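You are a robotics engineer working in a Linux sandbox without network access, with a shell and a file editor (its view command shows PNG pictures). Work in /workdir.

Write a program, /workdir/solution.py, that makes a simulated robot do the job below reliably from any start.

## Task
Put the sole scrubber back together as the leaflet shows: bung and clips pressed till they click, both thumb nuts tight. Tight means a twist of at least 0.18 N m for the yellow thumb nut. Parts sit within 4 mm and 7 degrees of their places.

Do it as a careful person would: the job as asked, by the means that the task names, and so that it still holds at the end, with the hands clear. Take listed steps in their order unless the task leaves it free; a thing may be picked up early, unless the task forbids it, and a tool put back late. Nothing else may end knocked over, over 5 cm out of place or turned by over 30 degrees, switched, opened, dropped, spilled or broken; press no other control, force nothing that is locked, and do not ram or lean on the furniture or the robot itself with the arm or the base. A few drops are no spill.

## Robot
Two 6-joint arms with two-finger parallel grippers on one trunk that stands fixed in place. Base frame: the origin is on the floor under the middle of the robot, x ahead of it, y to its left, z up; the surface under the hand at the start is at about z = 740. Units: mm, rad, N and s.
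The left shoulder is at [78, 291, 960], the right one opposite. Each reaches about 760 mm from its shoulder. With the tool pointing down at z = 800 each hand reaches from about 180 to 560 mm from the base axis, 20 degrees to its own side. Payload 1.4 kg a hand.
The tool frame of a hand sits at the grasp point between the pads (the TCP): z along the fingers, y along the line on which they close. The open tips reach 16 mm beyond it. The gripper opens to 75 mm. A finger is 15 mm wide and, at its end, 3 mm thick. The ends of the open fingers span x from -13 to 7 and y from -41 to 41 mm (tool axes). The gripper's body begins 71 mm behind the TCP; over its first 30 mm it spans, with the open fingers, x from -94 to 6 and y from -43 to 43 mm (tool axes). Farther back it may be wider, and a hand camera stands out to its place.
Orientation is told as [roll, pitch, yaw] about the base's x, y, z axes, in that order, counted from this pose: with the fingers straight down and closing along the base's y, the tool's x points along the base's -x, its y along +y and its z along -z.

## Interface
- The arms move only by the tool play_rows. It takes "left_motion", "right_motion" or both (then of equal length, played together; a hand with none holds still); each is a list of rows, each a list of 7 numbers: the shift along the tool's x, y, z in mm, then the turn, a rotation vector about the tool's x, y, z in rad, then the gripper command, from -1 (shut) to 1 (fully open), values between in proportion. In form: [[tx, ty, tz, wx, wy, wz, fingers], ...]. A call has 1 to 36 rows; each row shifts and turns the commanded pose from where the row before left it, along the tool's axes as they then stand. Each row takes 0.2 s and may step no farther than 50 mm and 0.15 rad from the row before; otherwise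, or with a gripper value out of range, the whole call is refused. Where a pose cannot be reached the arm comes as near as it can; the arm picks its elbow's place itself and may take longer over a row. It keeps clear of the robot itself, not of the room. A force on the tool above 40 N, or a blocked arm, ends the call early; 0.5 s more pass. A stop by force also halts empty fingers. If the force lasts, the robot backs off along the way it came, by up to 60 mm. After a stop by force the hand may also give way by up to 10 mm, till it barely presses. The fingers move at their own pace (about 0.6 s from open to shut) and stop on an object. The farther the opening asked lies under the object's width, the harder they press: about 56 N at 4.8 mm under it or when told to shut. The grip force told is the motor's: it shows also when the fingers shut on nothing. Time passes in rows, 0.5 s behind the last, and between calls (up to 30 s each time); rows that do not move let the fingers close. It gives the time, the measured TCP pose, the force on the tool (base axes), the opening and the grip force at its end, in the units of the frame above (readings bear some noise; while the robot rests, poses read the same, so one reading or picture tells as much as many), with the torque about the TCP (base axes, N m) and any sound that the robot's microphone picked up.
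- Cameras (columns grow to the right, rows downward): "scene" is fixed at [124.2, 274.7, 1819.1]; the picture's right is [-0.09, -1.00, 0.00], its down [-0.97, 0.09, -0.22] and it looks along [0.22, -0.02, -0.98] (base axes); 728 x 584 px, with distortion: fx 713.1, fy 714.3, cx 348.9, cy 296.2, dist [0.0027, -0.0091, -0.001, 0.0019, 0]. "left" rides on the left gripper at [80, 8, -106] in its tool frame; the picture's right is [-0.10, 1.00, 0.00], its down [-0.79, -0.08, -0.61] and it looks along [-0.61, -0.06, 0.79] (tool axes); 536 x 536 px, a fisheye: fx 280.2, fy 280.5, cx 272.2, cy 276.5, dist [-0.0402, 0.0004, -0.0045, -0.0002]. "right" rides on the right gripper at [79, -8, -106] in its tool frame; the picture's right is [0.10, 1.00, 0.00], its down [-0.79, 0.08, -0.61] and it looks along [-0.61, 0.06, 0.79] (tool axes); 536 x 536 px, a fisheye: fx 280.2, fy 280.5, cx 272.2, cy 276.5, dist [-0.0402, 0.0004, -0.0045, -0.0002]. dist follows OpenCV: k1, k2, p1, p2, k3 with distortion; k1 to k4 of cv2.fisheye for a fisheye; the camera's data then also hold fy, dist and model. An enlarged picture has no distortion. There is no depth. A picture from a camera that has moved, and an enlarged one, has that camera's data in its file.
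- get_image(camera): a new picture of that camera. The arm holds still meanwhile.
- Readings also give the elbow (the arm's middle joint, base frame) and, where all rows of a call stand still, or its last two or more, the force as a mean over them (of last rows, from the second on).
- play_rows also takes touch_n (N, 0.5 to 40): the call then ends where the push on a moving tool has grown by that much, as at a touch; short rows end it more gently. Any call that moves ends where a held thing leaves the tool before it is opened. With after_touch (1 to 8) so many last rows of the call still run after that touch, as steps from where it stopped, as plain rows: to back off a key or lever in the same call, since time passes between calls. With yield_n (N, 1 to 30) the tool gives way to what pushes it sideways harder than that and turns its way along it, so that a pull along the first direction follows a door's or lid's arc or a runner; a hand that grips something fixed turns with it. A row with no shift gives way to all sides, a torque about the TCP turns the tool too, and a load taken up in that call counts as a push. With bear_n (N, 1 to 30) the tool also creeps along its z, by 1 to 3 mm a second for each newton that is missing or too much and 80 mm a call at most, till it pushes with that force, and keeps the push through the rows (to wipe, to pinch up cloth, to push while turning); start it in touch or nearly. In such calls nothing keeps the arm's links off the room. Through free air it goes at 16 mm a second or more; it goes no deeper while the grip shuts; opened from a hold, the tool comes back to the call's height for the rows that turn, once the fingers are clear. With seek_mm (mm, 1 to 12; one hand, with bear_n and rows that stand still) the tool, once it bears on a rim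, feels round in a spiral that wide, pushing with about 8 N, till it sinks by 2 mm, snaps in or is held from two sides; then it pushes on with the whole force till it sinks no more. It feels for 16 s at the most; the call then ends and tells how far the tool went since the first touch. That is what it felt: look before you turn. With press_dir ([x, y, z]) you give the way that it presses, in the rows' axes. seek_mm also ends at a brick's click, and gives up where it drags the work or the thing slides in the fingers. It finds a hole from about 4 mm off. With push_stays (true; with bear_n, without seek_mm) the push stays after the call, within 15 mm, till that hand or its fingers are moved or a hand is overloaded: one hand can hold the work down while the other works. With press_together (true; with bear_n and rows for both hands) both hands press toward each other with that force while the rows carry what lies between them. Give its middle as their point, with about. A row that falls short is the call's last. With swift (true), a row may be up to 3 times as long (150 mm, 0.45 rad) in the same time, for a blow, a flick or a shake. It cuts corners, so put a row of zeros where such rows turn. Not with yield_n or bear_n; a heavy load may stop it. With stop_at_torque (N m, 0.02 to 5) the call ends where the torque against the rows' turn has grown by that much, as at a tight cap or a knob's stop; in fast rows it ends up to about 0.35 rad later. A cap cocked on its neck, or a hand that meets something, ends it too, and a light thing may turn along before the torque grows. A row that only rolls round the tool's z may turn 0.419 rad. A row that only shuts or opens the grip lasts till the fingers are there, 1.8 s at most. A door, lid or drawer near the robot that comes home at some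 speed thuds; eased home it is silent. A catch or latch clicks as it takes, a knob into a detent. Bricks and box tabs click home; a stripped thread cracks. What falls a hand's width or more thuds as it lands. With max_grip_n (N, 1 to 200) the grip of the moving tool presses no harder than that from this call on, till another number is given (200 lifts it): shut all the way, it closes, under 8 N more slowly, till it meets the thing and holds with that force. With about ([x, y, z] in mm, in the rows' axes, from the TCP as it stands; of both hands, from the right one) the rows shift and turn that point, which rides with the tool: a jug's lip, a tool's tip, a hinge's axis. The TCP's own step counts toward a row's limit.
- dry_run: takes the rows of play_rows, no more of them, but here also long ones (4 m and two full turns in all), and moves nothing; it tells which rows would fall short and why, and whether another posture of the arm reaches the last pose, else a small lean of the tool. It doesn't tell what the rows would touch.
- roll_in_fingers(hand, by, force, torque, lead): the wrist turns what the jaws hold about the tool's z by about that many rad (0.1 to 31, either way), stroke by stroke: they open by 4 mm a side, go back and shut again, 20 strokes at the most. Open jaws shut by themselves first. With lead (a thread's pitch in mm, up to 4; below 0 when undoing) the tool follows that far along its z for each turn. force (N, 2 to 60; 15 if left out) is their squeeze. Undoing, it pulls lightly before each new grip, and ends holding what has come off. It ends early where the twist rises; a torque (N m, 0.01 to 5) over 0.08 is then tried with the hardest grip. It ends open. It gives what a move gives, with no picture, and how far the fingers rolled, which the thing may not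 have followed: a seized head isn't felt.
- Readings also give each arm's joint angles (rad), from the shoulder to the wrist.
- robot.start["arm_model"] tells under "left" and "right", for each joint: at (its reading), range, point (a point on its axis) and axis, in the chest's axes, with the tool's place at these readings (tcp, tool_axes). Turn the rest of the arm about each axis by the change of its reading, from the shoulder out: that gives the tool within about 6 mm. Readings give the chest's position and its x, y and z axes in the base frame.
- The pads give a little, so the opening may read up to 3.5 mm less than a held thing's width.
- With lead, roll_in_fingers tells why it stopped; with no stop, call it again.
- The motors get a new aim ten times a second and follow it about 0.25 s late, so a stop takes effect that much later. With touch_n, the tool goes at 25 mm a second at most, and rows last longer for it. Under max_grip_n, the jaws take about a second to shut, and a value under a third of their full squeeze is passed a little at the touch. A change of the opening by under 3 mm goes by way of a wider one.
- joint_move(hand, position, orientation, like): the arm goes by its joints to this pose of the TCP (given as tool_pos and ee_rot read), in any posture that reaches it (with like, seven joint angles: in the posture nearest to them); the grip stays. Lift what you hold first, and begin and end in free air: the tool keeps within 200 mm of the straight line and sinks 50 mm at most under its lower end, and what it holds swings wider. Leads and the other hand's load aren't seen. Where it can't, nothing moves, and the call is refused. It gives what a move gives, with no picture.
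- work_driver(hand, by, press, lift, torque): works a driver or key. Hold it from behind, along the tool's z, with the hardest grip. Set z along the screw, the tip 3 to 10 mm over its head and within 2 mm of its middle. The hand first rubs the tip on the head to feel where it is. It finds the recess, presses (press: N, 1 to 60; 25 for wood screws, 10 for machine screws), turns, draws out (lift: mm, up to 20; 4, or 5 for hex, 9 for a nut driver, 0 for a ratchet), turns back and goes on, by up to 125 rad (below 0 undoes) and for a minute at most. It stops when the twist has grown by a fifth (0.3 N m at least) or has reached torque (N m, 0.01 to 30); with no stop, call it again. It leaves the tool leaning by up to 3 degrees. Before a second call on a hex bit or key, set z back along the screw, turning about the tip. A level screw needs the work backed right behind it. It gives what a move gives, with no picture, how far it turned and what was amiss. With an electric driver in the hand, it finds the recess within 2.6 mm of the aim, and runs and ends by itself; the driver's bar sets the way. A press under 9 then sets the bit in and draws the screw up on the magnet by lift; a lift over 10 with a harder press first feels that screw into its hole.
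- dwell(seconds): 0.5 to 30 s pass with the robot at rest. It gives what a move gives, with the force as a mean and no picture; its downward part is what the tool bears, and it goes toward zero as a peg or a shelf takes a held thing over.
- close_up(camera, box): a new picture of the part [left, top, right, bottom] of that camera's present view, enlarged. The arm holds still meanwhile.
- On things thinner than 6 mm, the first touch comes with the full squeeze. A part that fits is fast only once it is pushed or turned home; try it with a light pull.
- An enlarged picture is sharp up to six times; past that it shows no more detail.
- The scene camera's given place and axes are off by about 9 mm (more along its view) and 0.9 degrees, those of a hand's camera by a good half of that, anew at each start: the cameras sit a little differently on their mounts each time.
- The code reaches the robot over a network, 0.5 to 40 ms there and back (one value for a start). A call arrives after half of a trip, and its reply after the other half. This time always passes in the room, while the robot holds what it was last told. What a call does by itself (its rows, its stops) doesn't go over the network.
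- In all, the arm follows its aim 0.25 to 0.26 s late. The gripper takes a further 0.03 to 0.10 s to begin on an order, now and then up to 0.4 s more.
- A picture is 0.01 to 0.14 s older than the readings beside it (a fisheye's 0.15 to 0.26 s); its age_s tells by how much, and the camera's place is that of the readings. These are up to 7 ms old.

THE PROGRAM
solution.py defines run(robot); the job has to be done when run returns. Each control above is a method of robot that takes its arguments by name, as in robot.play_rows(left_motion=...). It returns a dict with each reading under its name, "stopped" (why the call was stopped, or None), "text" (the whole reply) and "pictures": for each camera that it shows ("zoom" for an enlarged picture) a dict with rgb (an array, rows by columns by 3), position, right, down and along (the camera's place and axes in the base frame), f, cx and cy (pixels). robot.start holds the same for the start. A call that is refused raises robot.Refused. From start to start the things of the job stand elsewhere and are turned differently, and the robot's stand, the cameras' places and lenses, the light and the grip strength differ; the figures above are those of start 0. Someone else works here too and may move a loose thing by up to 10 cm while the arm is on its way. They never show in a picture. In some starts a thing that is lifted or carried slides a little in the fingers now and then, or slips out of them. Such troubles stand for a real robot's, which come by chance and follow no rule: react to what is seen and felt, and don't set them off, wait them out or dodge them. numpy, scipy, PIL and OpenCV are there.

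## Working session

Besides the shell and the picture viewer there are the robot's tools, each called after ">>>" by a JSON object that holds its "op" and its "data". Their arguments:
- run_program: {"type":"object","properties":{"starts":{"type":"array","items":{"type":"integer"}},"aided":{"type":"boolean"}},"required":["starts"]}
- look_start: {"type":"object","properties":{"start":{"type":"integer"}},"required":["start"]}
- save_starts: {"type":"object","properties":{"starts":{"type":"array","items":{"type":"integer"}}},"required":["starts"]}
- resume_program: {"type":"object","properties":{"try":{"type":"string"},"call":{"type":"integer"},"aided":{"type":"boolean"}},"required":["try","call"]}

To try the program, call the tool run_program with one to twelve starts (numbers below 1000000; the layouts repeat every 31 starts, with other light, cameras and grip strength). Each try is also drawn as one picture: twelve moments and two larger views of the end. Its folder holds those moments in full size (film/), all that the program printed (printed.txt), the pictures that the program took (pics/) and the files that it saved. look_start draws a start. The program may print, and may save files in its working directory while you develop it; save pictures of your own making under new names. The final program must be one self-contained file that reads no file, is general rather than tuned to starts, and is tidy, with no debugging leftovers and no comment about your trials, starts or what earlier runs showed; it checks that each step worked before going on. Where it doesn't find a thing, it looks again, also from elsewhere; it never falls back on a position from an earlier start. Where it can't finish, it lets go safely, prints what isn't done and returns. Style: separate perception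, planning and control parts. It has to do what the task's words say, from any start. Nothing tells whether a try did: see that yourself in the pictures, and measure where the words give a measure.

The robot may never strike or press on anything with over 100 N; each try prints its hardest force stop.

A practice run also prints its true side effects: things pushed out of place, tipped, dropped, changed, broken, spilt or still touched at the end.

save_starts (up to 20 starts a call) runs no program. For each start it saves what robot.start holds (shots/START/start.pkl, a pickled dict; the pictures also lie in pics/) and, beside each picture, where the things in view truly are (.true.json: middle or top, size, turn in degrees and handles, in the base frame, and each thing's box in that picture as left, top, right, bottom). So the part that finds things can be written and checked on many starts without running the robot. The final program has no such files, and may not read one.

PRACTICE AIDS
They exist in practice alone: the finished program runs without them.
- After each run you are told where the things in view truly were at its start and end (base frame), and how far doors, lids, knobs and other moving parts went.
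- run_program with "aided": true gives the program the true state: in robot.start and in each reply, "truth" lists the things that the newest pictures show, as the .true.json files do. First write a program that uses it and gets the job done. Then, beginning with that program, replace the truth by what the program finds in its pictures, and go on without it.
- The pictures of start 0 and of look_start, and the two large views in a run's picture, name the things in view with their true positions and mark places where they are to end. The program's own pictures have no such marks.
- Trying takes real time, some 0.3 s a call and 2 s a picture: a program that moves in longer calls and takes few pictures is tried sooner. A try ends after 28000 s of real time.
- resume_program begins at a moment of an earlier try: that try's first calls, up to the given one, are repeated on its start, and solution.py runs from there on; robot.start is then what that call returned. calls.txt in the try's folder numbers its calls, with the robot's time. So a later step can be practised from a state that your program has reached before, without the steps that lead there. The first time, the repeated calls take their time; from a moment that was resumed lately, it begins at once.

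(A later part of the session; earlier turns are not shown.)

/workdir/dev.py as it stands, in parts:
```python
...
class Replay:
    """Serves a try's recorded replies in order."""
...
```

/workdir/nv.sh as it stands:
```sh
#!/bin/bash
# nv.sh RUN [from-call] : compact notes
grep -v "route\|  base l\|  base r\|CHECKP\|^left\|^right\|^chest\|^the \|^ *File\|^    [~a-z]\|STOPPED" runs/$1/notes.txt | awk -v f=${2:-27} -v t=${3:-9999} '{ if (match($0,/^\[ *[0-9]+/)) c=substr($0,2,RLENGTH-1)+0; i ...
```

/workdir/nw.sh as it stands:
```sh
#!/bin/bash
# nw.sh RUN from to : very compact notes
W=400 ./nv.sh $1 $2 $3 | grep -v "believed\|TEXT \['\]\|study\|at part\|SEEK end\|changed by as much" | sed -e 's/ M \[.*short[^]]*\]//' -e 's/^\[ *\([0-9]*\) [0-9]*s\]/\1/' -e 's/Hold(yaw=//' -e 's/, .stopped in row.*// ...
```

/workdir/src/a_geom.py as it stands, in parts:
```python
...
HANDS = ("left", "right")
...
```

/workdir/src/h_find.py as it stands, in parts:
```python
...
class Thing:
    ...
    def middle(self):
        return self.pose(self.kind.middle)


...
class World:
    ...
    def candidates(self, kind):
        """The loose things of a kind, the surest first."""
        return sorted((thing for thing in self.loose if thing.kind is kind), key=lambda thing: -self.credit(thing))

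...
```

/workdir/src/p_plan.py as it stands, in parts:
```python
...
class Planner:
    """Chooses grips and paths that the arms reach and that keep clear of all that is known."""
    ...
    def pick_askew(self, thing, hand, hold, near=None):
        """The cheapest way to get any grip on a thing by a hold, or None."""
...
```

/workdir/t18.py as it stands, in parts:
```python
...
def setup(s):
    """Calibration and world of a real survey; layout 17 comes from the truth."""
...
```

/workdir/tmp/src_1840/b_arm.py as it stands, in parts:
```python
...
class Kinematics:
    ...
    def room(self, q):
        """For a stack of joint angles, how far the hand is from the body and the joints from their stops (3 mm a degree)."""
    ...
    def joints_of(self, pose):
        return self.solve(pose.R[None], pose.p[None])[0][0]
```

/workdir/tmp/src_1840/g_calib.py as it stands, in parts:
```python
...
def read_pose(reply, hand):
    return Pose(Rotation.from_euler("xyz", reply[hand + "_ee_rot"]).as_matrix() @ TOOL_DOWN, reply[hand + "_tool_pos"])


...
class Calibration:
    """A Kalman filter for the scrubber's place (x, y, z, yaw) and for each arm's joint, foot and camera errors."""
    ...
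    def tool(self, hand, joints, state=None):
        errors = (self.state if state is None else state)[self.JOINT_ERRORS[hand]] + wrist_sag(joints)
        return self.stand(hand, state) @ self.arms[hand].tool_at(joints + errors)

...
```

```bash
cd /workdir && f() { grep -a "route\|PLAN\|STOPPED\|RECOVER\|gripped\|rest \|held \|SHORT\|study\|at part\|drag\|set down\|search\|TRUE" runs/$1/notes.txt | awk -v a=$2 -v b=$3 '{ if (match($0,/^\[ *[0-9]+/)) c=substr($0,2,RLENGTH-1)+0; if (c>=a && c<=b) print }' | sed -e 's/  */ /g' | cut -c1-${4:-170}; }; declare -f f > fn.sh; f 020_start144 364 590 | grep -v "route left . 1.0"; echo; f 020_start149 513 662 | grep -v "route left . 1.0"
```

```text
[ 364 1246s] PLAN axle clip [ -86.54 -184.4 -60.02] cost 5.4 ('left', 'askew', 64) [-460. -42. -72.]
[ 367 1270s] study axle clip 0.88 [0.93 0. 1.57]
[ 368 1272s] rest axle clip share 0.86 amount 91 [-0.03 -0.04 1.58] [-0.53 0.5 -2.1 ]
[ 374 1285s] SHORT left hand would fall short: row 2, 3 (row 2: the arm would meet the robot's body; short by 3.0 mm and 0.0 rad; no clear posture reaches the last pose f
[ 375 1286s] RECOVER left 64.0 [ -80.75 -176.75 -32.33]
[ 378 1307s] PLAN axle clip [ -86.14 -183.89 -60.55] cost 5.6 ('left', 'drag', np.float64(75.0)) None
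[ 381 1326s] study axle clip 0.42 [0. 7.47 2.1 ]
[ 381 1326s] search axle clip [ -80. -182. -68.] 34
[ 384 1367s] PLAN axle clip [ -86.68 -185.11 -58.45] cost 6.2 ('left', 'askew', 48) [-460. -42. -72.]
[ 387 1393s] study axle clip 0.88 [0.93 0. 0. ]
[ 388 1395s] rest axle clip share 0.84 amount 88 [-0. -0.04 1.53] [-0.31 1.15 -1.57]
[ 394 1413s] SHORT left hand would fall short: row 2, 3 (row 2: the arm would meet the robot's body; short by 3.0 mm and 0.0 rad; no clear posture reaches the last pose f
[ 395 1414s] RECOVER left 48.0 [ -84.9 -176.97 -31.54]
[ 398 1459s] PLAN axle clip [ -86.07 -183.95 -60.02] cost 6.1 ('left', 'drag', np.float64(0.0)) None
[ 401 1489s] study axle clip 0.88 [ 0. -0.93 1.57]
[ 402 1490s] rest axle clip share 0.86 amount 91 [-0.01 -0.06 1.52] [-0.03 1.19 -2.3 ]
[ 409 1499s] drag from [ 2.63 5.24 15.65] [1.0, 0.8, 12.8]
[ 411 1503s] drag to [-18.98 2.53 0.08] of [-30. 0. 0.] [0.5, -5.0, 12.7]
[ 415 1549s] PLAN axle clip [-105.09 -181.17 -60.75] cost 5.9 ('left', 'drag', np.float64(75.0)) None
[ 415 1549s] route left 3 0.36
[ 418 1580s] study axle clip 0.45 [7.47 6.53 2.3 ]
[ 418 1581s] search axle clip [-100. -182. -68.] 34
[ 421 1627s] PLAN axle clip [-103.11 -182.89 -58.45] cost 6.0 ('left', 'drag', np.float64(0.0)) None
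[ 424 1659s] study axle clip 0.88 [0.93 0. 0. ]
[ 425 1661s] rest axle clip share 0.95 amount 122 [-0.17 -0.85 1.71] [-0.3 1.04 -2.97]
[ 432 1671s] drag from [ 1.58 7.37 16.48] [1.7, 2.0, 14.4]
[ 434 1680s] drag to [-117.93 59.82 -8.61] of [-120. 60. 0.] [-2.1, -0.6, 1.5]
[ 438 1685s] PLAN axle clip [-220.61 -122. -61.42] cost 0.5 ('left', -15, 48.0) [-66. -39. 0.]
[ 441 1690s] study axle clip 0.0 [2.8 7.47 2.97]
[ 441 1711s] PLAN axle clip [-146.21 -161.15 -63.4 ] cost 4.3 ('left', 'drag', np.float64(0.0)) None
[ 444 1732s] study axle clip 0.81 [-0.93 0.93 0. ]
[ 445 1736s] rest axle clip share 0.74 amount 143 [0.07 0.06 0.34] [-0.72 -0.59 -1.24]
[ 451 1743s] drag from [-3.05 14.85 8.94] [1.6, -0.9, 11.4]
[ 453 1747s] drag to [-61.87 28.08 -6.87] of [-60. 30. 0.] [-1.4, -0.6, 0.8]
[ 457 1755s] PLAN axle clip [-209.81 -132.73 -64.62] cost 3.0 ('left', 68, 48.0) [-66. -39. 0.]
[ 460 1763s] study axle clip 0.0 [ 1.87 16.8 6.17]
[ 460 1775s] PLAN axle clip [-153.32 -161.15 -63.4 ] cost 17.0 ('left', 'askew', 48) [-420.42 -51.58 -63.4 ]
[ 463 1792s] study axle clip 0.8 [-0.93 0. 0. ]
[ 464 1795s] rest axle clip share 0.85 amount 164 [ 0.04 0.05 -1.42] [-0.99 0.04 -0.89]
[ 472 1811s] at part [-0.75 0.59 -0.59] 0.27
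[ 473 1813s] gripped 27.1 of 28 [1.48 0.07 1.16] 52.2
[ 481 1832s] held axle clip share 0.33 amount 53 [-24.33 -25.53 1.18] [ 6.02 -3.51 2.89]
[ 487 1865s] held axle clip share 0.32 amount 51 [-0. -0.02 -0.03] [-0.11 0.09 0.24]
[ 495 1878s] set down off [1.6 1.47 1.78] rot [ 0.24 -0.16 -0.13] F [-0.6, 0.1, 4.9] M [0.17, 0.07, -0.01] open 27.0 short [ 0.02 0.48 0.75 -0.97 -0.09 0.17] []
[ 500 1885s] PLAN axle clip [260. -72. -63.4] cost 16.0 ('right', -45, 48.0) [253.22 -0.27 -63.4 ]
[ 502 1895s] route right 3 1.0
[ 507 1908s] study axle clip 0.76 [-16.8 -8.4 0. ]
[ 508 1911s] rest axle clip share 0.74 amount 138 [-0.04 -0.01 0.37] [-0.17 -0.37 -0.85]
[ 508 1923s] PLAN axle clip [242.98 -80.7 -64.25] cost 13.0 ('left', 'askew', 64) [248.27 -78.78 -63.4 ]
[ 508 1923s] route right 3 1.0
[ 515 1957s] study axle clip 0.77 [4.67 1.87 5.8 ]
[ 516 1960s] rest axle clip share 0.78 amount 175 [-54.83 71.45 -4.24] [-9.4 -6.5 7.92]
[ 526 1973s] at part [-0.33 0.19 0.41] 0.21
[ 527 1974s] gripped 26.8 of 28 [-2.76 0.1 -0.03] 52.3
[ 535 1991s] held axle clip share 0.75 amount 123 [-0.2 -0.07 -0.02] [-2.29 -0.85 -0.18]
[ 543 2006s] set down off [-2.18 -0.77 -0.41] rot [-0.04 0.5 -0.04] F [-1.0, 2.1, 3.9] M [-0.02, 0.02, -0.01] open 26.8 short [-0.02 0.47 0.07 -1.01 -0.2 0.04] []
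[ 548 2014s] PLAN axle clip [260. -72. -63.4] cost 16.0 ('right', -45, 48.0) [253.22 -0.27 -63.4 ]
[ 550 2023s] route right 3 1.0
[ 555 2035s] study axle clip 0.77 [-8.4 -1.87 0. ]
[ 556 2039s] rest axle clip share 0.73 amount 146 [-0.12 -0.02 -0.32] [ 0.24 -0.55 -1.21]
[ 560 2044s] at part [ 0.14 0.46 -0.24] 0.27
[ 561 2046s] gripped 26.8 of 28 [0.5 1.01 0.68] 52.1
[ 565 2051s] route right 3 0.64
[ 569 2068s] held axle clip share 0.75 amount 91 [-0.01 0.06 0. ] [ 0.43 -1.18 1.39]
[ 577 2082s] set down off [-2.62 3.69 0.06] rot [ 0.89 0.69 -0.01] F [-0.7, -1.9, 4.2] M [-0.07, 0.04, -0.02] open 26.8 short [ 0.01 0.58 0.09 0.46 0.06 -0.09] ['snap']
[ 582 2086s] route right 3 1.0

[ 513 1182s] TRUE [ 2.56 163.94 -64.44] yaw 165 tilt 0 [740.0, 756.0] {}
[ 513 1182s] TRUE [-83.47 54.96 66.56] yaw 200 tilt 0 [871.0, 887.0] {}
[ 513 1200s] PLAN thumb nut [ 0.94 158. -63.98] cost 7.5 ('right', 'drag', np.float64(75.0)) None
[ 515 1216s] route right 2 0.71
[ 518 1224s] study thumb nut 0.91 [-4.67 2.8 0. ]
[ 519 1226s] rest thumb nut share 0.75 amount 112 [-0.1 0.05 0.32] [ 2.95 -1.16 1.45]
[ 527 1232s] drag from [2.25 0.7 4.24] [-0.9, -0.7, 5.4]
[ 529 1240s] drag to [136.47 -13.89 -13.78] of [150. 0. 0.] [3.2, 2.1, 0.9]
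[ 533 1248s] PLAN thumb nut [135.69 145.76 -62.53] cost 3.5 ('right', 53, 37.0) [85. 50.25 66. ]
[ 533 1248s] route right 2 0.85
[ 536 1256s] study thumb nut 0.0 [-9.33 15.87 -1.45]
[ 536 1278s] PLAN thumb nut [ -4.09 158.26 -63.98] cost 7.7 ('right', 'drag', np.float64(75.0)) None
[ 536 1278s] route right 2 0.2
[ 539 1294s] study thumb nut 0.89 [ 4.67 -1.87 0. ]
[ 540 1296s] rest thumb nut share 0.78 amount 115 [-0.15 -0.06 -0.52] [-4.43 0.32 -1.42]
[ 548 1302s] drag from [ 3.54 -3.57 6.05] [-1.0, -1.2, 3.6]
[ 551 1312s] drag to [163.17 -16.5 -15.35] of [180. 0. 0.] [2.4, 3.2, 0.0]
[ 555 1316s] PLAN thumb nut [159.31 140.24 -65.4 ] cost 1.1 ('right', 45, 50.0) [85. 50.25 66. ]
[ 555 1316s] route right 2 0.7
[ 558 1320s] study thumb nut 0.0 [13.07 -9.33 1.42]
[ 558 1335s] PLAN thumb nut [ -6.9 156.55 -63.98] cost 7.7 ('right', 'drag', np.float64(75.0)) None
[ 558 1335s] route right 3 0.57
[ 561 1351s] study thumb nut 0.88 [4.67 0. 0. ]
[ 562 1354s] rest thumb nut share 0.76 amount 112 [-0.09 -0.01 -1.79] [-5.89 0.51 -1.53]
[ 570 1361s] drag from [ 2.83 -1.02 4.97] [-2.9, -1.3, 3.6]
[ 573 1371s] drag to [169.1 -18.92 -14.37] of [180. 0. 0.] [3.4, 2.4, 1.6]
[ 577 1374s] PLAN thumb nut [160.98 138.15 -65.5 ] cost 0.9 ('right', 45, 50.0) [85. 50.25 66. ]
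[ 577 1374s] route right 2 0.7
[ 580 1380s] study thumb nut 0.0 [4.67 1.87 1.53]
[ 580 1403s] PLAN thumb nut [ -5.96 154.42 -63.98] cost 7.6 ('right', 'drag', np.float64(75.0)) None
[ 580 1403s] route right 3 0.49
[ 583 1422s] study thumb nut 0.89 [4.67 0.93 0. ]
[ 584 1424s] rest thumb nut share 0.80 amount 118 [-0.1 -0.01 -0.41] [-6.73 0.82 -1.54]
[ 592 1430s] drag from [5.77 4.73 6.05] [-2.6, -2.0, 5.7]
[ 595 1440s] drag to [168.38 -19.23 -15.09] of [180. 0. 0.] [3.5, 2.0, 1.1]
[ 599 1443s] search thumb nut [180. 118. -68.] 31
[ 599 1444s] route right 2 0.7
[ 602 1451s] search thumb nut [ 60. 158. -68.] 19
[ 602 1452s] route right 2 1.0
[ 605 1489s] PLAN thumb nut [-15.06 158. -63.98] cost inf None None
[ 605 1489s] search thumb nut [160. 138. -68.] 36
[ 605 1491s] route right 3 1.0
[ 608 1516s] search thumb nut [100. 98. -68.] 5
[ 608 1517s] route right 2 1.0
[ 611 1527s] route right 2 1.0
[ 614 1535s] search thumb nut [-280. 58. -68.] 16
[ 617 1544s] search thumb nut [ 60. -162. -68.] 2
[ 620 1553s] search thumb nut [340. 18. -68.] 11
[ 622 1562s] route right 2 1.0
[ 625 1570s] search thumb nut [-100. 98. -68.] 2
[ 625 1573s] route right 2 1.0
[ 630 1588s] search thumb nut [420. 178. -68.] 6
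[ 632 1597s] route right 2 1.0
[ 637 1609s] search thumb nut [-340. -142. -68.] 1
[ 637 1611s] route right 2 1.0
[ 644 1627s] search thumb nut [ 0. 98. -68.] 2
[ 647 1641s] search thumb nut [ 280. -222. -68.] 15
[ 649 1652s] route right 2 1.0
[ 652 1658s] search thumb nut [ 20. -62. -29.] 4
[ 652 1660s] route right 2 1.0
[ 655 1668s] search thumb nut [-520. 158. -68.] 3
[ 655 1669s] route right 2 1.0
[ 660 1706s] PLAN thumb nut [-16. 158. -63.98] cost inf None None
```

```bash
cd /workdir && . ./fn.sh; grep -a "sieve" runs/020_start137/notes.txt | sed -e 's/  */ /g' | cut -c1-150 | head -48
```

```text
[ 39 139s] sieve [ 54. -150.] yaw 9 lean 0 s 0.91;
[ 75 250s] PLAN sieve [ 53.5 -150. -64. ] cost 3.9 ('right', 'askew', 18) [ 350. -162. -72.]
[ 80 271s] study sieve 0.57 [-3.14 8.49 0. ]
[ 80 272s] search sieve [ 60. -162. -68.] 37
[ 87 290s] sieve [ 53. -149.] yaw 9 lean 0 s 0.90;
[ 87 299s] PLAN sieve [ 53.01 -148.64 -64. ] cost 4.0 ('right', 'askew', 18) [ 350. -162. -72.]
[ 94 321s] study sieve 0.28 [-2.15 7.13 0. ]
[ 94 322s] search sieve [ 60. -162. -68.] 37
[ 101 340s] sieve [ 54. -148.] yaw 9 lean 0 s 0.91;
[ 101 340s] search sieve [ 0. -82. 4.] 4
[ 104 348s] sieve [ 54. -149.] yaw 9 lean 0 s 0.88;
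[ 107 356s] search sieve [400. 158. -68.] 22
[ 110 369s] sieve [ 54. -149.] yaw 9 lean 0 s 0.88;
[ 110 369s] search sieve [-300. 78. -68.] 11
[ 115 387s] sieve [ 54. -149.] yaw 9 lean 0 s 0.88;
[ 115 387s] search sieve [-480. -222. -68.] 18
[ 118 397s] sieve [ 54. -149.] yaw 9 lean 0 s 0.88;
[ 118 397s] search sieve [ 60. -162. -68.] 1
[ 121 408s] sieve [ 53. -149.] yaw 9 lean 0 s 0.87;
[ 121 408s] search sieve [ 0. 138. -68.] 31
[ 124 423s] sieve [ 53. -149.] yaw 9 lean 0 s 0.87;
[ 124 423s] search sieve [-460. 98. -68.] 9
[ 129 439s] sieve [ 53. -149.] yaw 9 lean 0 s 0.87;
[ 129 439s] search sieve [ 340. -222. -68.] 20
[ 134 459s] sieve [ 53. -149.] yaw 9 lean 0 s 0.87;
[ 134 459s] search sieve [-520. -102. -68.] 2
[ 137 472s] sieve [ 53. -149.] yaw 9 lean 0 s 0.87;
[ 137 472s] search sieve [-240. -222. -68.] 7
[ 140 484s] sieve [ 53. -149.] yaw 9 lean 0 s 0.87;
[ 140 484s] search sieve [ 40. -62. -48.] 1
[ 143 493s] sieve [ 52. -150.] yaw 9 lean 0 s 0.88;
[ 143 503s] PLAN sieve [ 52.5 -149.5 -64. ] cost 4.0 ('right', 'askew', 26) [ 350. -162. -72.]
[ 149 526s] study sieve 0.57 [-2.01 7.64 0. ]
[ 149 527s] search sieve [ 60. -162. -68.] 37
[ 155 546s] sieve [ 54. -150.] yaw 9 lean 0 s 0.91;
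[ 155 546s] search sieve [ 0. -82. 4.] 4
[ 158 555s] sieve [ 54. -149.] yaw 9 lean 0 s 0.88;
[ 161 564s] search sieve [400. 158. -68.] 22
[ 164 578s] sieve [ 54. -149.] yaw 9 lean 0 s 0.88;
[ 164 578s] search sieve [-300. 78. -68.] 11
[ 169 598s] sieve [ 54. -149.] yaw 9 lean 0 s 0.88;
[ 169 598s] search sieve [-480. -222. -68.] 18
[ 172 607s] sieve [ 54. -149.] yaw 9 lean 0 s 0.88;
[ 172 607s] search sieve [ 60. -162. -68.] 1
[ 175 619s] sieve [ 53. -149.] yaw 9 lean 0 s 0.87;
[ 175 619s] search sieve [ 0. 138. -68.] 32
[ 178 634s] sieve [ 53. -149.] yaw 9 lean 0 s 0.87;
[ 178 634s] search sieve [-460. 98. -68.] 9
```

```bash
cd /workdir && . ./fn.sh; W=200 ./ins.sh 020_start125 020_start139 020_start130 020_start131 020_start134 | cut -c1-200; grep -a "drag\|askew\|STOPPED.*force\|SHORT" runs/020_start{125,139,130,131,134}/notes.txt | grep -v TEXT | sed -e 's/  */ /g' -e 's/runs.020_start//' -e 's/.notes.txt//' | cut -c1-150; grep -a "route.* -" runs/020_*/notes.txt | awk '{print $1, $NF}' | sed 's/:.* / /' | sort | uniq -c
```

```text
== 020_start125
39 bung: E(2.8,2.9,7.4) P3:7.5 P26:4.5 E(1.8,1.1,7.3) P3:7.3 P26:1.9 SHORT E(-1.3,-2,7.3) P3:7.2 P26:2 SHORT STOP:the force on t POP E(0.4,0.4,5.9) P3:6 P26:-1.7* done 0.97 [1.4, -0.1, 0.6]
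134 sieve: STOP:the held thing
164 sieve: E(-2.6,-1.4,25.2) P3:0.5 done 0.99 [-0.9, 0.8, -0.6]
208 brush: E(-0.5,0.9,4.3) P3:3 P10:2.1 done 0.76 [-0.1, 0.2, 0.1]
250 clip: E(0.5,1.2,16.9) E(3.9,-0.7,5.7) P3:-0.6* done 0.82 [-0.4, -0.1, -0.7]
298 clip: setdown
330 clip: E(-4,2.4,17.1) E(-2,-0.3,6.9) P3:-1.1* done 0.82 [-0.8, -0.3, -0.2]
378 brush: E(-0.3,-0.5,56.5) P3:0.5 done 0.54 [-0.2, -0.1, 0.5]
418 brush: E(-0.3,0.8,56.8) P3:1.3 done 0.43 [-0.3, 0.1, 0.6]
464 nut: E(-0.3,1.1,1.1) P3:1.2 done 0.77 [0.0, 0.9, 1.1] Sright/17/2.6/tilt/15.0 done 0.87 [-0.5, 0.2, 3.2] STOP:the torque gre T1.8/0.14 T2.1/0.17 T2.3/0.28 T2.4/0.3 T2.9/0.38 T3.3/0.43 T2.4/0.36 T1
618 nut:
634 nut: E(-0.5,0.3,0.2) P3:0.3 done 0.79 [-0.9, -0.1, 0.5] Sleft/17/2.6/tilt/15.0 done 0.78 [-0.5, -0.2, 4.8] STOP:the torque gre T1.5/0.17 T2.1/0.14 T2.1/0.22 T2.6/0.28 T3.0/0.35 T3.2/0.45 T3.9/0.53
782 bottle: E(-0.8,-0,10.1) P3:0.7 done 0.84 [0.4, -0.6, 0.3]
== 020_start139
39 bung:
60 bung: E(-1.4,1.4,4.1) P3:4.2 P26:-4.6* done 0.96 [-0.2, 0.6, 0.5]
100 sieve: E(0.5,3.8,23.3) P3:0 done 1.00 [0.7, 1.0, -0.2]
144 brush: E(-0.3,0.3,4.7) P3:0.2 done 0.86 [0.1, -0.3, -0.0]
188 clip: E(2.8,-0.1,6.9) P3:-1.2* done 0.80 [-1.5, -0.3, -1.2]
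228 clip: setdown
260 clip: E(-3.4,0.7,7.2) P3:-1.1* done 0.79 [-0.7, -0.2, -0.3]
298 brush: E(-1,0.3,56.2) P3:50.2 P10:-3 done 0.55 [-0.8, -0.5, 0.1]
338 brush: E(-0.6,-0.7,55.2) P3:0 done 0.54 [-0.2, 0.3, 0.6]
374 nut:
377 nut:
381 nut: E(-0.6,0.6,5.6) E(-0.7,-0.4,0.9) P3:0.6 done 0.78 [-0.5, 0.1, 0.7] Sright/17/2.6/tilt/15.0 done 0.62 [-0.2, -0.2, 3.4] STOP:the torque gre T1.7/0.24 T2.0/0.21 T2.4/0.31 T2.7/0.36 T3.2/0.46 T3
539 nut:
559 nut:
564 nut:
584 nut:
592 nut: setdown
624 nut: E(-1.1,-0.1,0.6) P3:0.9 done 0.76 [-0.8, 0.1, 0.9] Sright/17/2.6/tilt/15.0 done 0.87 [-0.1, -0.2, 4.1] STOP:the torque gre T1.3/0.16 T1.8/0.25 T1.8/0.23 T2.3/0.39 T3.0/0.39 T3.4/0.43 T3.7/0.5
774 bottle: E(-0.8,-0.9,9.7) P3:1.7 done 0.86 [0.0, -1.0, 0.6]
== 020_start130
39 bung: E(0.3,1.2,8.2) P3:8.5 P26:4.4 E(-0.4,3.5,8.1) P3:7.9 P26:0.4 P32:-0.2 E(0.5,0.6,8.1) P3:7.9 P26:0.8 P32:-0.3 E(-0.4,3.1,7.8) P3:7.5 P26:0.4 P32:-0.1 E(-0.6,1.6,6.7) P3:6.9 P26:3.5 E(-0.3,-0,5
175 sieve:
178 sieve:
181 sieve: E(-2.1,5.1,24) P3:1.1 done 1.00 [-1.2, 1.1, -0.0]
215 brush: E(-0.4,0.8,10.3) E(1.7,0.2,11.5) E(-0.5,0.2,10.7) E(1.1,-0.1,10.4) E(-0.1,0.9,7.8) P3:0.1 done 0.76 [0.0, 0.1, 0.1]
313 clip: E(-1.9,0.6,7) P3:-0.7* done 0.81 [1.3, 0.5, -0.5]
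349 clip: E(1.4,2.6,18) E(2.3,1.6,17.7) E(0.3,-1.3,17.8) E(3,-0,7.7) P3:0.5* done 0.85 [-1.8, -0.1, 0.1]
425 brush: E(-0.6,0.2,57.9) P3:0.9 done 0.47 [-0.2, -0.0, 0.8]
461 brush: STOP:the held thing
485 brush:
506 brush: setdown
545 brush: E(0.4,-1.9,56.1) P3:0.9 done 0.49 [-0.1, -0.1, 0.6]
587 nut: E(-0.1,0.1,0.8) P3:0.9 done 0.86 [-0.2, 0.5, 1.0] Sleft/17/2.6/tilt/15.0 done 0.87 [-0.8, 0.3, 4.3] STOP:the torque gre T2.2/0.13 T2.6/0.23 T2.8/0.35 T3.1/0.35 T3.6/0.47 T4.1/0.55 done 0.80 [
733 nut: STOP:the force on t
742 nut: setdown
779 nut: E(-0.8,-0,0.7) P3:0.8 done 0.75 [-0.5, 0.2, 0.4] Sleft/17/2.6/tilt/15.0 done 0.79 [0.0, 0.1, 4.6] STOP:the torque gre T1.4/0.15 T2.2/0.19 T2.4/0.3 T2.7/0.32 T3.6/0.37 T3.7/0.48 T4.2/0.56 done
925 bottle: E(0.2,0.3,9.2) P3:-0.4 done 0.78 [-0.1, -0.6, 0.3]
== 020_start131
39 bung: E(1.2,0.4,7.5) P3:7.4 P26:4.3 E(-1.4,0.2,7.3) P3:7 P26:3.9 E(0.9,0,7.4) P3:7.2 P26:-3.2* done 0.98 [-0.2, 0.7, 0.3]
117 sieve: E(-1.3,1.6,25.8) P3:0.9 done 1.00 [-1.2, 0.9, -0.0]
153 brush: E(0.7,1.9,11.4) E(-0.8,1.9,5.9) P3:2.9 done 0.78 [-0.0, 0.7, 0.0]
203 clip: E(-2.2,0.5,6.3) P3:-0.4* done 0.86 [1.8, 0.8, -0.1]
239 clip: E(3.9,-0.6,8.4) P3:-0.7* done 0.92 [-0.9, -0.5, -0.9]
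273 brush: E(0.5,9.8,68.8) E(-0.9,9.1,69.1) E(-0.7,-2.1,56.6) P3:0.2 done 0.54 [-0.4, -0.3, -0.1]
337 brush:
358 brush:
361 brush:
369 brush: setdown
407 brush: E(2.1,6.4,68.1) E(0.4,-0.6,59.8) P3:0.3 done 0.53 [-0.2, -0.1, 0.5]
457 nut: E(2,3,6.1) E(-0.5,0.9,6.1) E(-1,0.1,1.3) P3:1.1 done 0.73 [-0.3, -0.0, 1.0] Sleft/17/2.9/tilt/37.0 done 0.80 [-0.3, -0.3, 4.7] STOP:the torque gre T1.5/0.09 T1.5/0.24 T1.6/0.19 T1.7/0.18 T1.5
635 nut: E(-0.4,0.1,4.8) E(-0.6,1.1,5.9) E(-0.5,0.2,1.6) P3:-0.1 done 0.83 [-0.6, -0.1, 1.4] Sleft/15/3.5/tilt/52.0 done 0.89 [-0.6, 0.2, 4.2] STOP:the torque gre T1.2/0.13 T1.5/0.15 T1.8/0.22 T1.4/0.
828 bottle: E(-0.8,0.9,9.3) P3:-1.1 done 0.79 [0.1, -0.4, -0.1]
== 020_start134
39 bung: E(0.6,0.5,6.6) P3:6.6 P26:-2.4* done 0.95 [-0.2, 0.6, -0.2]
79 sieve: E(-1.9,3.5,22.4) P3:-0.1 done 1.00 [-1.4, 0.9, -0.1]
115 brush: setdown
151 brush: E(0.2,1.1,9.7) E(0.3,-0.1,6) P3:0.3 done 0.74 [-0.0, 0.6, 0.0]
205 clip:
208 clip:
212 clip: E(2.5,0.3,7.9) P3:-0.5* done 0.82 [0.8, 1.1, -0.3]
244 clip: E(-2.2,0.9,8.5) P3:-0.3* done 0.88 [0.6, 0.5, -0.2]
284 brush: E(-1.4,0.3,57) P3:-1 done 0.49 [0.1, 0.0, 0.1]
322 brush:
344 brush: setdown
374 brush: E(0.3,-0.7,55.7) P3:0.1 done 0.43 [-0.0, -0.1, 0.4]
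408 nut: E(-2.3,4.7,5.4) E(-0,0.2,0.7) P3:-0.3 done 0.84 [-0.5, -0.0, 0.7] Sright/16/3.6/tilt/67.0 done 0.91 [1.3, -0.3, 4.3] STOP:the torque gre T1.2/0.0 T1.1/0.08 T1.2/0.17 T1.4/0.2 T1.4/0.22 T1.6/0
582 nut: E(-0.2,0.1,1.3) P3:1.1 done 0.81 [-0.0, 0.3, 0.8] Sleft/17/2.9/tilt/37.0 done 0.84 [-0.0, -0.3, 4.6] STOP:the torque gre T1.9/0.08 T1.5/0.13 T1.8/0.17 T2.3/0.21 T2.4/0.34 T2.8/0.37 T2.9/0.43 
740 bottle: E(-0.5,-0.9,9.1) P3:-0.7 done 0.69 [0.1, -0.9, 0.3]
125:[ 87 240s] SHORT left hand would fall short: row 1, 2 (row 1: the arm would meet the robot's body; short by 4.0 mm and 0.017 rad; no clear posture
125:[ 105 260s] SHORT left hand would fall short: row 1, 2 (row 1: the arm would meet the robot's body; short by 5.0 mm and 0.017 rad; no clear postur
125:[ 108 262s] STOPPED stopped in row 1 (left hand): the force on the tool passed its limit at 40 N (the readings are from after the stop); the comma
125:[ 464 954s] PLAN thumb nut [ 16.94 -144.13 -63.98] cost 5.5 ('right', 'drag', np.float64(0.0)) None
125:[ 618 1426s] PLAN thumb nut [ 16.94 -144.13 -63.98] cost 5.0 ('right', 'drag', np.float64(0.0)) None
125:[ 626 1463s] drag from [-0.38 -0.02 7.53] [-1.1, -1.4, 6.6]
125:[ 630 1478s] drag to [160.94 12.96 -1.32] of [180. 0. 0.] [0.3, 3.7, 7.7]
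139:[ 374 865s] PLAN thumb nut [ 197.87 -142.94 -63.98] cost 7.2 ('left', 'drag', np.float64(75.0)) None
139:[ 377 919s] PLAN thumb nut [ 197.87 -142.94 -63.98] cost 7.2 ('left', 'drag', np.float64(75.0)) None
139:[ 381 996s] PLAN thumb nut [ 197.87 -142.94 -63.98] cost 7.2 ('left', 'drag', np.float64(75.0)) None
139:[ 539 1522s] PLAN thumb nut [ 197.87 -142.94 -63.98] cost 7.3 ('left', 'drag', np.float64(75.0)) None
139:[ 553 1573s] drag from [-16.37 -10.26 7.08] [-4.5, 10.8, 10.0]
139:[ 555 1578s] drag to [-72.66 -25.08 -1.69] of [-90. -30. 0.] [-0.8, -4.9, 2.8]
139:[ 564 1642s] PLAN thumb nut [ 197.19 -142.94 -63.98] cost 6.6 ('left', 'drag', np.float64(75.0)) None
139:[ 578 1699s] drag from [-11.02 5.17 4.98] [-0.6, 2.5, 4.6]
139:[ 580 1708s] drag to [-133.61 -35.17 -1.1 ] of [-150. -30. 0.] [-0.4, -5.0, 1.8]
139:[ 592 1770s] PLAN thumb nut [ 197.19 -142.94 -63.98] cost 7.0 ('right', 'askew', 42) [320. 78. -72.]
130:[ 506 941s] PLAN side brush [130.26 129.46 -43.62] cost 2.4 ('left', 'askew', 75) [200. -72. -72.]
130:[ 587 1108s] PLAN thumb nut [ 45.87 109.06 -63.98] cost 4.0 ('left', 'askew', 50) [200. -72. -72.]
130:[ 733 1546s] PLAN thumb nut [ 45.87 109.06 -63.98] cost 4.0 ('left', 'askew', 50) [200. -72. -72.]
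130:[ 739 1580s] STOPPED stopped in row 28 (left hand): the force on the tool passed its limit at 40 N (the readings are from after the stop); the com
130:[ 742 1616s] PLAN thumb nut [ 45.85 109.42 -64.51] cost 4.8 ('left', 'askew', 42) [200. -72. -72.]
131:[ 273 564s] PLAN side brush [ 44.4 135.8 -44.5] cost 4.6 ('left', 'askew', 75) [-370. -162. -72.]
131:[ 337 683s] PLAN side brush [ 44.4 135.8 -44.5] cost 4.7 ('left', 'askew', 75) [-370. -162. -72.]
131:[ 358 766s] PLAN side brush [ 41.97 136.3 -42.54] cost 5.4 ('left', 'askew', 62.0) [ 110. -132. -72.]
131:[ 361 850s] PLAN side brush [112.7 189.6 -44.5] cost 4.9 ('right', 'drag', np.float64(0.0)) None
131:[ 369 910s] PLAN side brush [116.43 193.17 -41.37] cost 5.7 ('left', 'askew', 75) [ 200. -162. -72.]
134:[ 115 282s] PLAN roller brush [-288.95 64.59 -48.9 ] cost 1.4 ('left', 'askew', 75.0) [-430. -132. -48.9]
134:[ 284 612s] PLAN side brush [137.45 141.6 -44.5 ] cost 2.1 ('right', 'askew', 75) [ 80. -162. -72.]
134:[ 322 719s] PLAN side brush [137.45 141.6 -44.5 ] cost 2.4 ('right', 'askew', 75) [ 80. -162. -72.]
134:[ 344 781s] PLAN side brush [138.43 143.48 -43.73] cost 2.5 ('right', 'askew', 67) [ 80. -162. -72.]
      1 runs/020_start130/notes.txt -0.0
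      1 runs/020_start130/notes.txt -0.05
      1 runs/020_start130/notes.txt -0.06
      1 runs/020_start130/notes.txt -0.23
      1 runs/020_start135/notes.txt -0.37
      6 runs/020_start135/notes.txt -37.76
      1 runs/020_start141/notes.txt -0.55
      1 runs/020_start141/notes.txt -1.11
      1 runs/020_start141/notes.txt -1.41
      1 runs/020_start141/notes.txt -1.51
      1 runs/020_start141/notes.txt -1.6
      1 runs/020_start141/notes.txt -1.66
      1 runs/020_start141/notes.txt -1.69
      1 runs/020_start141/notes.txt -1.75
      1 runs/020_start141/notes.txt -1.76
      1 runs/020_start141/notes.txt -1.84
      1 runs/020_start141/notes.txt -1.93
      1 runs/020_start141/notes.txt -1.94
      1 runs/020_start141/notes.txt -1.97
      1 runs/020_start141/notes.txt -1.98
      2 runs/020_start141/notes.txt -2.02
      1 runs/020_start141/notes.txt -2.07
      1 runs/020_start141/notes.txt -2.14
      1 runs/020_start141/notes.txt -2.24
      1 runs/020_start141/notes.txt -2.28
      1 runs/020_start141/notes.txt -2.38
      1 runs/020_start141/notes.txt -2.44
      1 runs/020_start146/notes.txt -0.58
      1 runs/020_start146/notes.txt -1.45
      1 runs/020_start146/notes.txt -1.67
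      1 runs/020_start150/notes.txt -2.29
     16 runs/020_start150/notes.txt -30.15
```

```bash
cd /workdir && WW=190 ./nw.sh 020_start125 58 130 | grep -v "^[0-9]* SHORT"; WW=190 ./nw.sh 020_start130 58 176 | sed 's/ rot \[[^]]*\]//'
```

```text
64 settled off [ 0.65 0.66 11.34] rot [-0.07 -0.02 0.1 ] F [-2.2, 1.1, 0.0] []
66 entered off [2.81 2.94 7.37] rot [ 0.51 -0.56 -0.16] F [0.1, 0.4, 7.4] []
68 pressed 3 off [2.78 2.93 7.48] rot [ 0.49 -0.53 -0.19] F [-0.5, 1.6, 4.8] []
70 pressed 26 off [2.55 0.29 4.5 ] rot [ 0.03 -0.1 -0.49] F [-1.0, 1.5, 23.4] []
80 settled off [-0.29 -0.15 10.03] rot [ 0.21 -0.04 -0.1 ] F [0.0, -1.1, 0.2] []
82 entered off [1.83 1.1 7.32] rot [ 0.62 -0.77 0.18] F [-0.7, 0.5, 6.4] []
84 pressed 3 off [1.9 1.06 7.31] rot [ 0.16 -0.33 0.19] F [-1.7, 1.9, 7.3] []
86 pressed 26 off [ 0.01 -3.24 1.88] rot [-0.98 0.09 0.1 ] F [-1.6, 0.9, 26.9] []
98 settled off [ 0.38 -0.34 9.8 ] rot [ 0.1 -0.14 -0.04] F [-2.5, 1.2, 0.2] []
100 entered off [-1.27 -1.96 7.33] rot [-0.07 0.03 -0.04] F [-2.3, 2.0, 7.8] []
102 pressed 3 off [-1.14 -1.83 7.21] rot [-0.28 0.25 -0.04] F [-2.8, 2.7, 8.4] []
104 pressed 26 off [-2.6 -5.46 2.01] rot [-1.44 0.76 -0.3 ] F [-0.4, 2.1, 26.8] []
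108 TEXT ['heard: snap'
108 RECOVER left 20.6 [ 1. -41.54 -31.71]
111 TEXT ['heard: pop']
115 held drain bung share 0.69 amount 81 [-0.04 -0.05 0. ] [-0.18 -0.11 0.53]
121 settled off [ 0.27 0.33 10.86] rot [ 0.14 -0.12 0.04] F [-0.1, -0.5, 1.0] ['snap', 'pop']
123 entered off [0.42 0.36 5.92] rot [ 0.25 -0.25 0.02] F [-1.5, 0.5, 6.2] ['snap', 'pop']
125 pressed 3 off [0.26 0.18 6. ] rot [ 0.19 -0.2 0.02] F [-1.3, 1.7, 2.7] []
127 TEXT ['heard: snap']
127 pressed 26 off [-1.04 -2.68 -1.73] rot [-0.61 0.17 -0.05] F [0.7, -2.0, 20.9] ['snap']
64 settled off [-0.35 -0.08 11.22] F [0.7, -0.3, 0.1] []
66 entered off [0.35 1.22 8.21] F [-1.5, -0.4, 7.6] []
68 pressed 3 off [0.35 1.34 8.51] F [-0.8, 0.3, 3.9] []
70 pressed 26 off [ 1.03 -2.69 4.43] F [-1.1, 0.0, 25.3] []
82 settled off [ 0.11 -0.92 10.57] F [-1.1, -0.6, -0.2] []
84 entered off [-0.41 3.52 8.06] F [-0.9, 0.2, 6.6] []
86 pressed 3 off [-0.44 3.27 7.87] F [-3.1, 1.3, 8.3] []
88 pressed 26 off [-0.76 -2.82 0.42] F [-0.7, 0.0, 26.9] []
90 pressed 32 off [-0.72 -2.87 -0.18] F [-1.7, 0.7, 32.0] []
102 settled off [ 0.44 -0.52 9.33] F [-0.8, 0.0, -0.5] []
104 entered off [0.51 0.57 8.11] F [-1.3, -0.2, 6.7] []
106 pressed 3 off [0.87 0.41 7.92] F [-2.9, -0.1, 8.0] []
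108 pressed 26 off [ 1.48 -5.62 0.78] F [-0.3, 0.2, 27.0] []
110 pressed 32 off [ 1.03 -6.09 -0.3 ] F [-1.4, 0.2, 31.5] []
122 settled off [ 0.18 -0.54 10.3 ] F [0.5, -0.3, -0.5] []
124 entered off [-0.36 3.1 7.76] F [-0.9, -0.3, 6.4] []
126 pressed 3 off [-0.02 2.99 7.49] F [-3.1, 0.4, 7.5] []
128 pressed 26 off [-0.19 -2.97 0.42] F [-2.6, 0.9, 27.4] []
130 pressed 32 off [-0.17 -3.21 -0.07] F [-2.9, 1.0, 32.1] []
140 held drain bung share 0.77 amount 86 [0.49 0.42 0.15] [-0.14 0.64 -0.26]
144 settled off [-0.29 -0.06 10.34] F [0.0, -0.7, 1.1] []
146 entered off [-0.61 1.61 6.67] F [-1.3, 0.6, 5.8] []
148 pressed 3 off [-0.25 1.61 6.87] F [-2.6, 0.6, 3.1] []
150 pressed 26 off [ 0.12 -1.74 3.47] F [-0.8, 0.5, 24.4] []
162 settled off [0.98 0.92 9.65] F [0.8, 0.1, 0.1] []
164 entered off [-0.28 -0.04 5.67] F [-0.5, 0.3, 5.0] []
166 pressed 3 off [-0.28 0.03 4.79] F [-4.4, 0.7, 6.9] []
168 TEXT ['heard: snap']
168 pressed 26 off [-0.19 -4.02 -3.42] F [-0.1, 0.4, 25.0] ['snap']
175 done drain bung share 0.98 amount 159 [-0.06 0.02 0.01] [-0.42 0.18 -0.44]
175 TRUE [ 2.12 -35.83 -49.26] yaw -31 tilt 0 [753.0, 775.0]
175 PLAN sieve [-254.44 -150.34 -64. ] cost 0.0 ('left', 15, 26.0) [ 0. -39. -35.]
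```

```bash
cd /workdir && cat t18.py | head -50; cat pl.sh; cat t63.py | head -40
```

```text
from viz import *
import time
B=pickle.load(open('/workdir/tmp/bases.pkl','rb'))
NAMES={'red drain bung':BUNG,'steel sieve':SIEVE,'blue roller brush':ROLLER,'orange axle clip':CLIP,'black side brush':BRUSH,'yellow thumb nut':NUT,'green soap bottle':BOTTLE}
def setup(s):
    """Calibration and world of a real survey; layout 17 comes from the truth."""
    if s==17:
        d=loadstart(s); cal=Calibration(d); cal.state[[0,1,3]]=532,-75,math.radians(-135); S=cal.stand(); w=World(); w.leaflet=[([LEAFLET_BODY],upright(-270,118,TABLE))]
        for t in truth(s):
            if t['name'] in NAMES:
                k=NAMES[t['name']]; R=turn_z(math.radians(t['yaw']))
                w.loose.append(Thing(k,S@k.resting(R,*t['centre'][:2],t['foot_top_z'][0] if k is not ROLLER else t['centre'][2]-23),1))
        return cal,w
    cal,w=restore(f'/workdir/tmp/w/ck/{s:03d}_world.pkl'); w.in_vain=[]
    w.loose=[t for k in STEPS for t in w.candidates(k)[:len(k.seats)]]
    if s==13: t=w.candidates(CLIP)[1]; t.pose=CLIP.resting(turn_z(math.radians(-17+88))@ON_SIDE,*t.middle[:2],TABLE)
    return cal,w
def plan_one(cal,w,k,thing):
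    line=''
    for hop in range(4):
        cost,pick,goal=Planner(cal,w,thing).choose(thing,w.free_seats(k)); w.loose.remove(thing)
        if not pick: return line+f'NONE{thing.pose.p[:2].round()}',None
        if isinstance(pick,Drag): line+=f'{pick.hand[0]}DRAG {cost:.1f}>'; thing=Thing(k,thing.pose.shifted(pick.way_out[-2]),1); w.loose.append(thing); continue
        line+=pick.held.hand[0]+('~' if pick.askew else f'{math.degrees(pick.grasp.tilt):.0f}'+('' if pick.grasp.hold is k.holds[0] else '*'))+f' {cost:.1f}'
        if goal in k.seats: return line,goal
        line+='>'; thing=Thing(k,goal,1); w.loose.append(thing)
    w.loose.remove(thing)
    return line+'LOOP',None
if __name__=='__main__':
  for s in map(int,sys.argv[1:]) if len(sys.argv)>1 else range(31):
    cal,w=setup(s); line=f'{s:2d} '; t0=time.time()
    for k in STEPS:
        for n in range(len(k.seats)):
            c=sorted(w.candidates(k),key=lambda t:Planner(cal,w,t).awkwardness(k,k.resting(turn_z(t.pose.yaw),*t.middle[:2],TABLE)) if len(k.seats)>1 else 0)
            text,seat=plan_one(cal,w,k,c[0]) if c else ('--',None)
            seat=seat or w.free_seats(k)[0]; w.seated.append((k,seat))
            if k is NUT:
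                cost,hand,tools=Planner(cal,w).best_stroke(seat.shifted(-UP*7))
                text+=f' S{hand[0]}{len(tools)} {cost-2.5:.1f}' if hand else ' NOSTROKE'
            line+=f'{k.name.split()[-1][:2]} {text}|'
    print(line,round(time.time()-t0),flush=True)
#!/bin/bash
L=${@:-$(seq 0 30)}; A=$(echo $L | tr ' ' '\n' | awk 'NR%2'); B=$(echo $L | tr ' ' '\n' | awk '!(NR%2)')
(python3 t18.py $A > tmp/a.txt 2>&1 & [ -n "$B" ] && python3 t18.py $B > tmp/b.txt 2>&1 || : > tmp/b.txt; wait); sort -n tmp/a.txt tmp/b.txt
from t18 import *
CASES=[(1,NUT,(16,-144)),(13,SIEVE,(54,-149)),(15,NUT,(200,-144)),(17,ROLLER,(-260,34)),(17,CLIP,(139,52)),(20,CLIP,(-86,-186)),(22,SIEVE,(-395,-134)),(22,ROLLER,(-276,68)),(26,SIEVE,(-294,-146)),(26,ROLLER,(-273,53)),(7,BRUSH,(43,136)),(11,CLIP,(-41,126)),(25,NUT,(2,159))]
def case(s,k,xy):
    cal,w=setup(s)
    for kk in STEPS[:STEPS.index(k)]:
        w.loose=[t for t in w.loose if t.kind is not kk]; w.seated+=[(kk,seat) for seat in kk.seats]
    thing=min(w.candidates(k),key=lambda t:np.linalg.norm(t.pose.p[:2]-xy))
    return cal,w,thing
if __name__=='__main__':
  for s,k,xy in CASES:
    cal,w,thing=case(s,k,xy); S=cal.stand().inv(); P=Planner(cal,w,thing,[thing])
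    print('==',s,k.name,'base',S(thing.middle).round(),'yaw',round(math.degrees((S@thing.pose).yaw)),'lean',round(math.degrees(thing.pose.lean)),flush=True)
    for hand in HANDS:
      for hold in {h.width:h for h in k.holds[::-1]}.values():
        random=np.random.default_rng(0)
        low=(0,-0.6,-0.7,-math.pi,hold.across[0]-4,0,hold.height[0]-4); high=(len(k.alike),0.6,0.7,math.pi,hold.across[1]+4,0,hold.height[1]+4)
        st=random.uniform(low,high,(60000,7)); best=[]
        for it,sc in enumerate((1,1,0.6,0.4,0.2,0)):
            R,p,c=skewed_grips(k,hold,st); R,p=thing.pose.R@R,thing.pose(p); ok=np.isfinite(c)&(R[:,2,2]<0.0)
            st,R,p,c=st[ok],R[ok],p[ok],c[ok]
            if not len(st): break
            tools=list(map(Pose,R,p)); q,slack=cal.solve(hand,tools)
            idx=np.argsort(-np.minimum(slack,15)+random.random(len(slack)))[:1500]
            cl=P.clearance([tools[i] for i in idx],q[idx],min(hold.width+7,75))
            merit=np.minimum(np.minimum(slack[idx]/10,cl*2),1.5)-0.05*c[idx]
            best=sorted(best+[(merit[j],st[i],slack[i],cl[j],c[i],q[i],tools[i]) for j,i in enumerate(idx)],key=lambda b:-b[0])[:15]
            st=np.repeat([b[1] for b in best],60,axis=0); st+=sc*random.normal(0,(0,.07,.07,.07,2,1,2),st.shape)
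        if best and best[0][0]>-3:
            m,x,sl,cl,c,q,t=best[0]; K=cal.arms[hand]; reach=K.solve((cal.stand(hand).inv()@t).R[None],(cal.stand(hand).inv()@t).p[None])[1][0]
            print('  ',hand,'w',hold.width,'merit %.2f slack %.0f (reach %.0f) clear %.2f cost %.1f'%(m,sl,reach,cl,c),'swivel/incl/tilt',np.degrees(x[1:4]).round(),x[4:].round(),'q',np.degrees(q).round(),'z',(S@t).R[:,2].round(2),'y',(S@t).R[:,1].round(2),flush=True)
```

```bash
cd /workdir && cat > t71.py <<'EOF'
from t18 import *
for s,k,xy in [(25,NUT,(2,159)),(7,BRUSH,(43,136)),(11,CLIP,(-41,126)),(6,NUT,(46,109))]:
    cal,w=setup(s)
    thing=min(w.candidates(k),key=lambda t:np.linalg.norm(t.pose.p[:2]-xy))
    P=Planner(cal,w,thing); t0=time.time()
    for hand in HANDS:
      for hold in {h.width:h for h in k.holds[::-1]}.values():
        p=P.pick_askew(thing,hand,hold)
        print(s,k.name,thing.middle.round(),hand,hold.width,p and (round(p.cost,1),p.tool.R[:,2].round(2),p.tool.R[:,1].round(2),p.opening),round(time.time()-t0),flush=True)
EOF
python3 t71.py > tmp/a.txt 2>&1 &
cat > t72.py <<'EOF'
from dev import *
# my room model at rows that the robot called short
for run in ('020_start144','020_start125','020_start135'):
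    R=Replay(run); cal=Calibration(R.start)
    for c,(n,kw,r) in sorted(R.log.items()):
        if n=='dry_run' and 'short' in r['text']:
            nxt=R.log[c+1][2]; hand=r['text'].split()[0]; K=cal.arms[hand]
            q=K.joints_of(read_pose(nxt,hand))
            print(run,c,r['text'][:100].split('short:')[1],'room at the read pose after it %.1f'%K.room(q[None])[0],np.degrees(q).round())
EOF
python3 t72.py; wait; cat tmp/a.txt
```

```text
020_start144 160  row 3 (row 3: the arm would meet the robot's body; short by 4.0 mm and 0 room at the read pose after it 8.6 [ 26.   3. 154.  22.  94.  30.]
020_start144 195  row 3 (row 3: the arm would meet the robot's body; short by 4.0 mm and 0 room at the read pose after it 7.9 [ 24.   4. 154.  21.  91.  29.]
020_start144 211  row 2, 3 (row 2: the arm would meet the robot's body; short by 4.0 mm an room at the read pose after it 9.0 [ 29.   3. 153.  23.  96.  29.]
020_start144 328  row 2, 3 (row 2: the arm would meet the robot's body; short by 4.0 mm an room at the read pose after it 8.3 [ 26.   3. 154.  23.  94.  29.]
020_start144 344  row 2, 3 (row 2: the arm would meet the robot's body; short by 4.0 mm an room at the read pose after it 11.4 [ 28.   3. 153.  22.  94.  29.]
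020_start144 360  row 2, 3 (row 2: the arm would meet the robot's body; short by 3.0 mm an room at the read pose after it 11.8 [ 25.   4. 153.  21.  93.  29.]
020_start144 374  row 2, 3 (row 2: the arm would meet the robot's body; short by 3.0 mm an room at the read pose after it 10.1 [ 25.   3. 154.  21.  91.  30.]
020_start144 394  row 2, 3 (row 2: the arm would meet the robot's body; short by 3.0 mm an room at the read pose after it 8.1 [ 27.   3. 153.  23.  95.  28.]
020_start125 87  row 1, 2 (row 1: the arm would meet the robot's body; short by 4.0 mm an room at the read pose after it 27.2 [ 47.  31. 111.  23. 102.  44.]
020_start125 105  row 1, 2 (row 1: the arm would meet the robot's body; short by 5.0 mm an room at the read pose after it 25.7 [ 47.  31. 111.  24. 102.  44.]
020_start135 788  row 19, 21 (row 19: joint 4 at its end (1 is at the shoulder); short by room at the read pose after it 131.3 [-11.  74.  56. -12.  91. -12.]
020_start135 793  row 16 (row 16: joint 2 at its end (1 is at the shoulder); short by 12. room at the read pose after it 145.0 [-12.  70.  58. -10.  90. -11.]
020_start135 798  row 17 (row 17: joint 2 at its end (1 is at the shoulder); short by 25. room at the read pose after it 156.1 [-12.  66.  59.  -8.  90. -11.]
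020_start135 808  row 18 (row 18: joint 2, 4 at its end (1 is at the shoulder); short by  room at the read pose after it 156.6 [-11.  60.  54.   3.  91. -10.]
25 thumb nut [  2. 159. -64.] left 30 None 3
25 thumb nut [  2. 159. -64.] right 30 None 6
7 side brush [ 43. 136. -44.] left 55 (np.float64(1.2), array([ 0.1 ,  0.51, -0.85]), array([-0.99, -0.01, -0.12]), 75) 3
7 side brush [ 43. 136. -44.] right 55 None 6
11 axle clip [-41. 126. -58.] left 17 (np.float64(3.0), array([ 0.08,  0.44, -0.89]), array([-1.  ,  0.08, -0.05]), 37) 4
11 axle clip [-41. 126. -58.] left 28 None 7
11 axle clip [-41. 126. -58.] right 17 None 11
11 axle clip [-41. 126. -58.] right 28 None 14
6 thumb nut [  81. -198.  -64.] left 30 (np.float64(0.2), array([-0.02, -0.01, -1.  ]), array([-0.41,  0.91,  0.  ]), 66) 3
6 thumb nut [  81. -198.  -64.] right 30 (np.float64(0.2), array([-0.57,  0.05, -0.82]), array([-0.09, -1.  , -0.  ]), 66) 6
```

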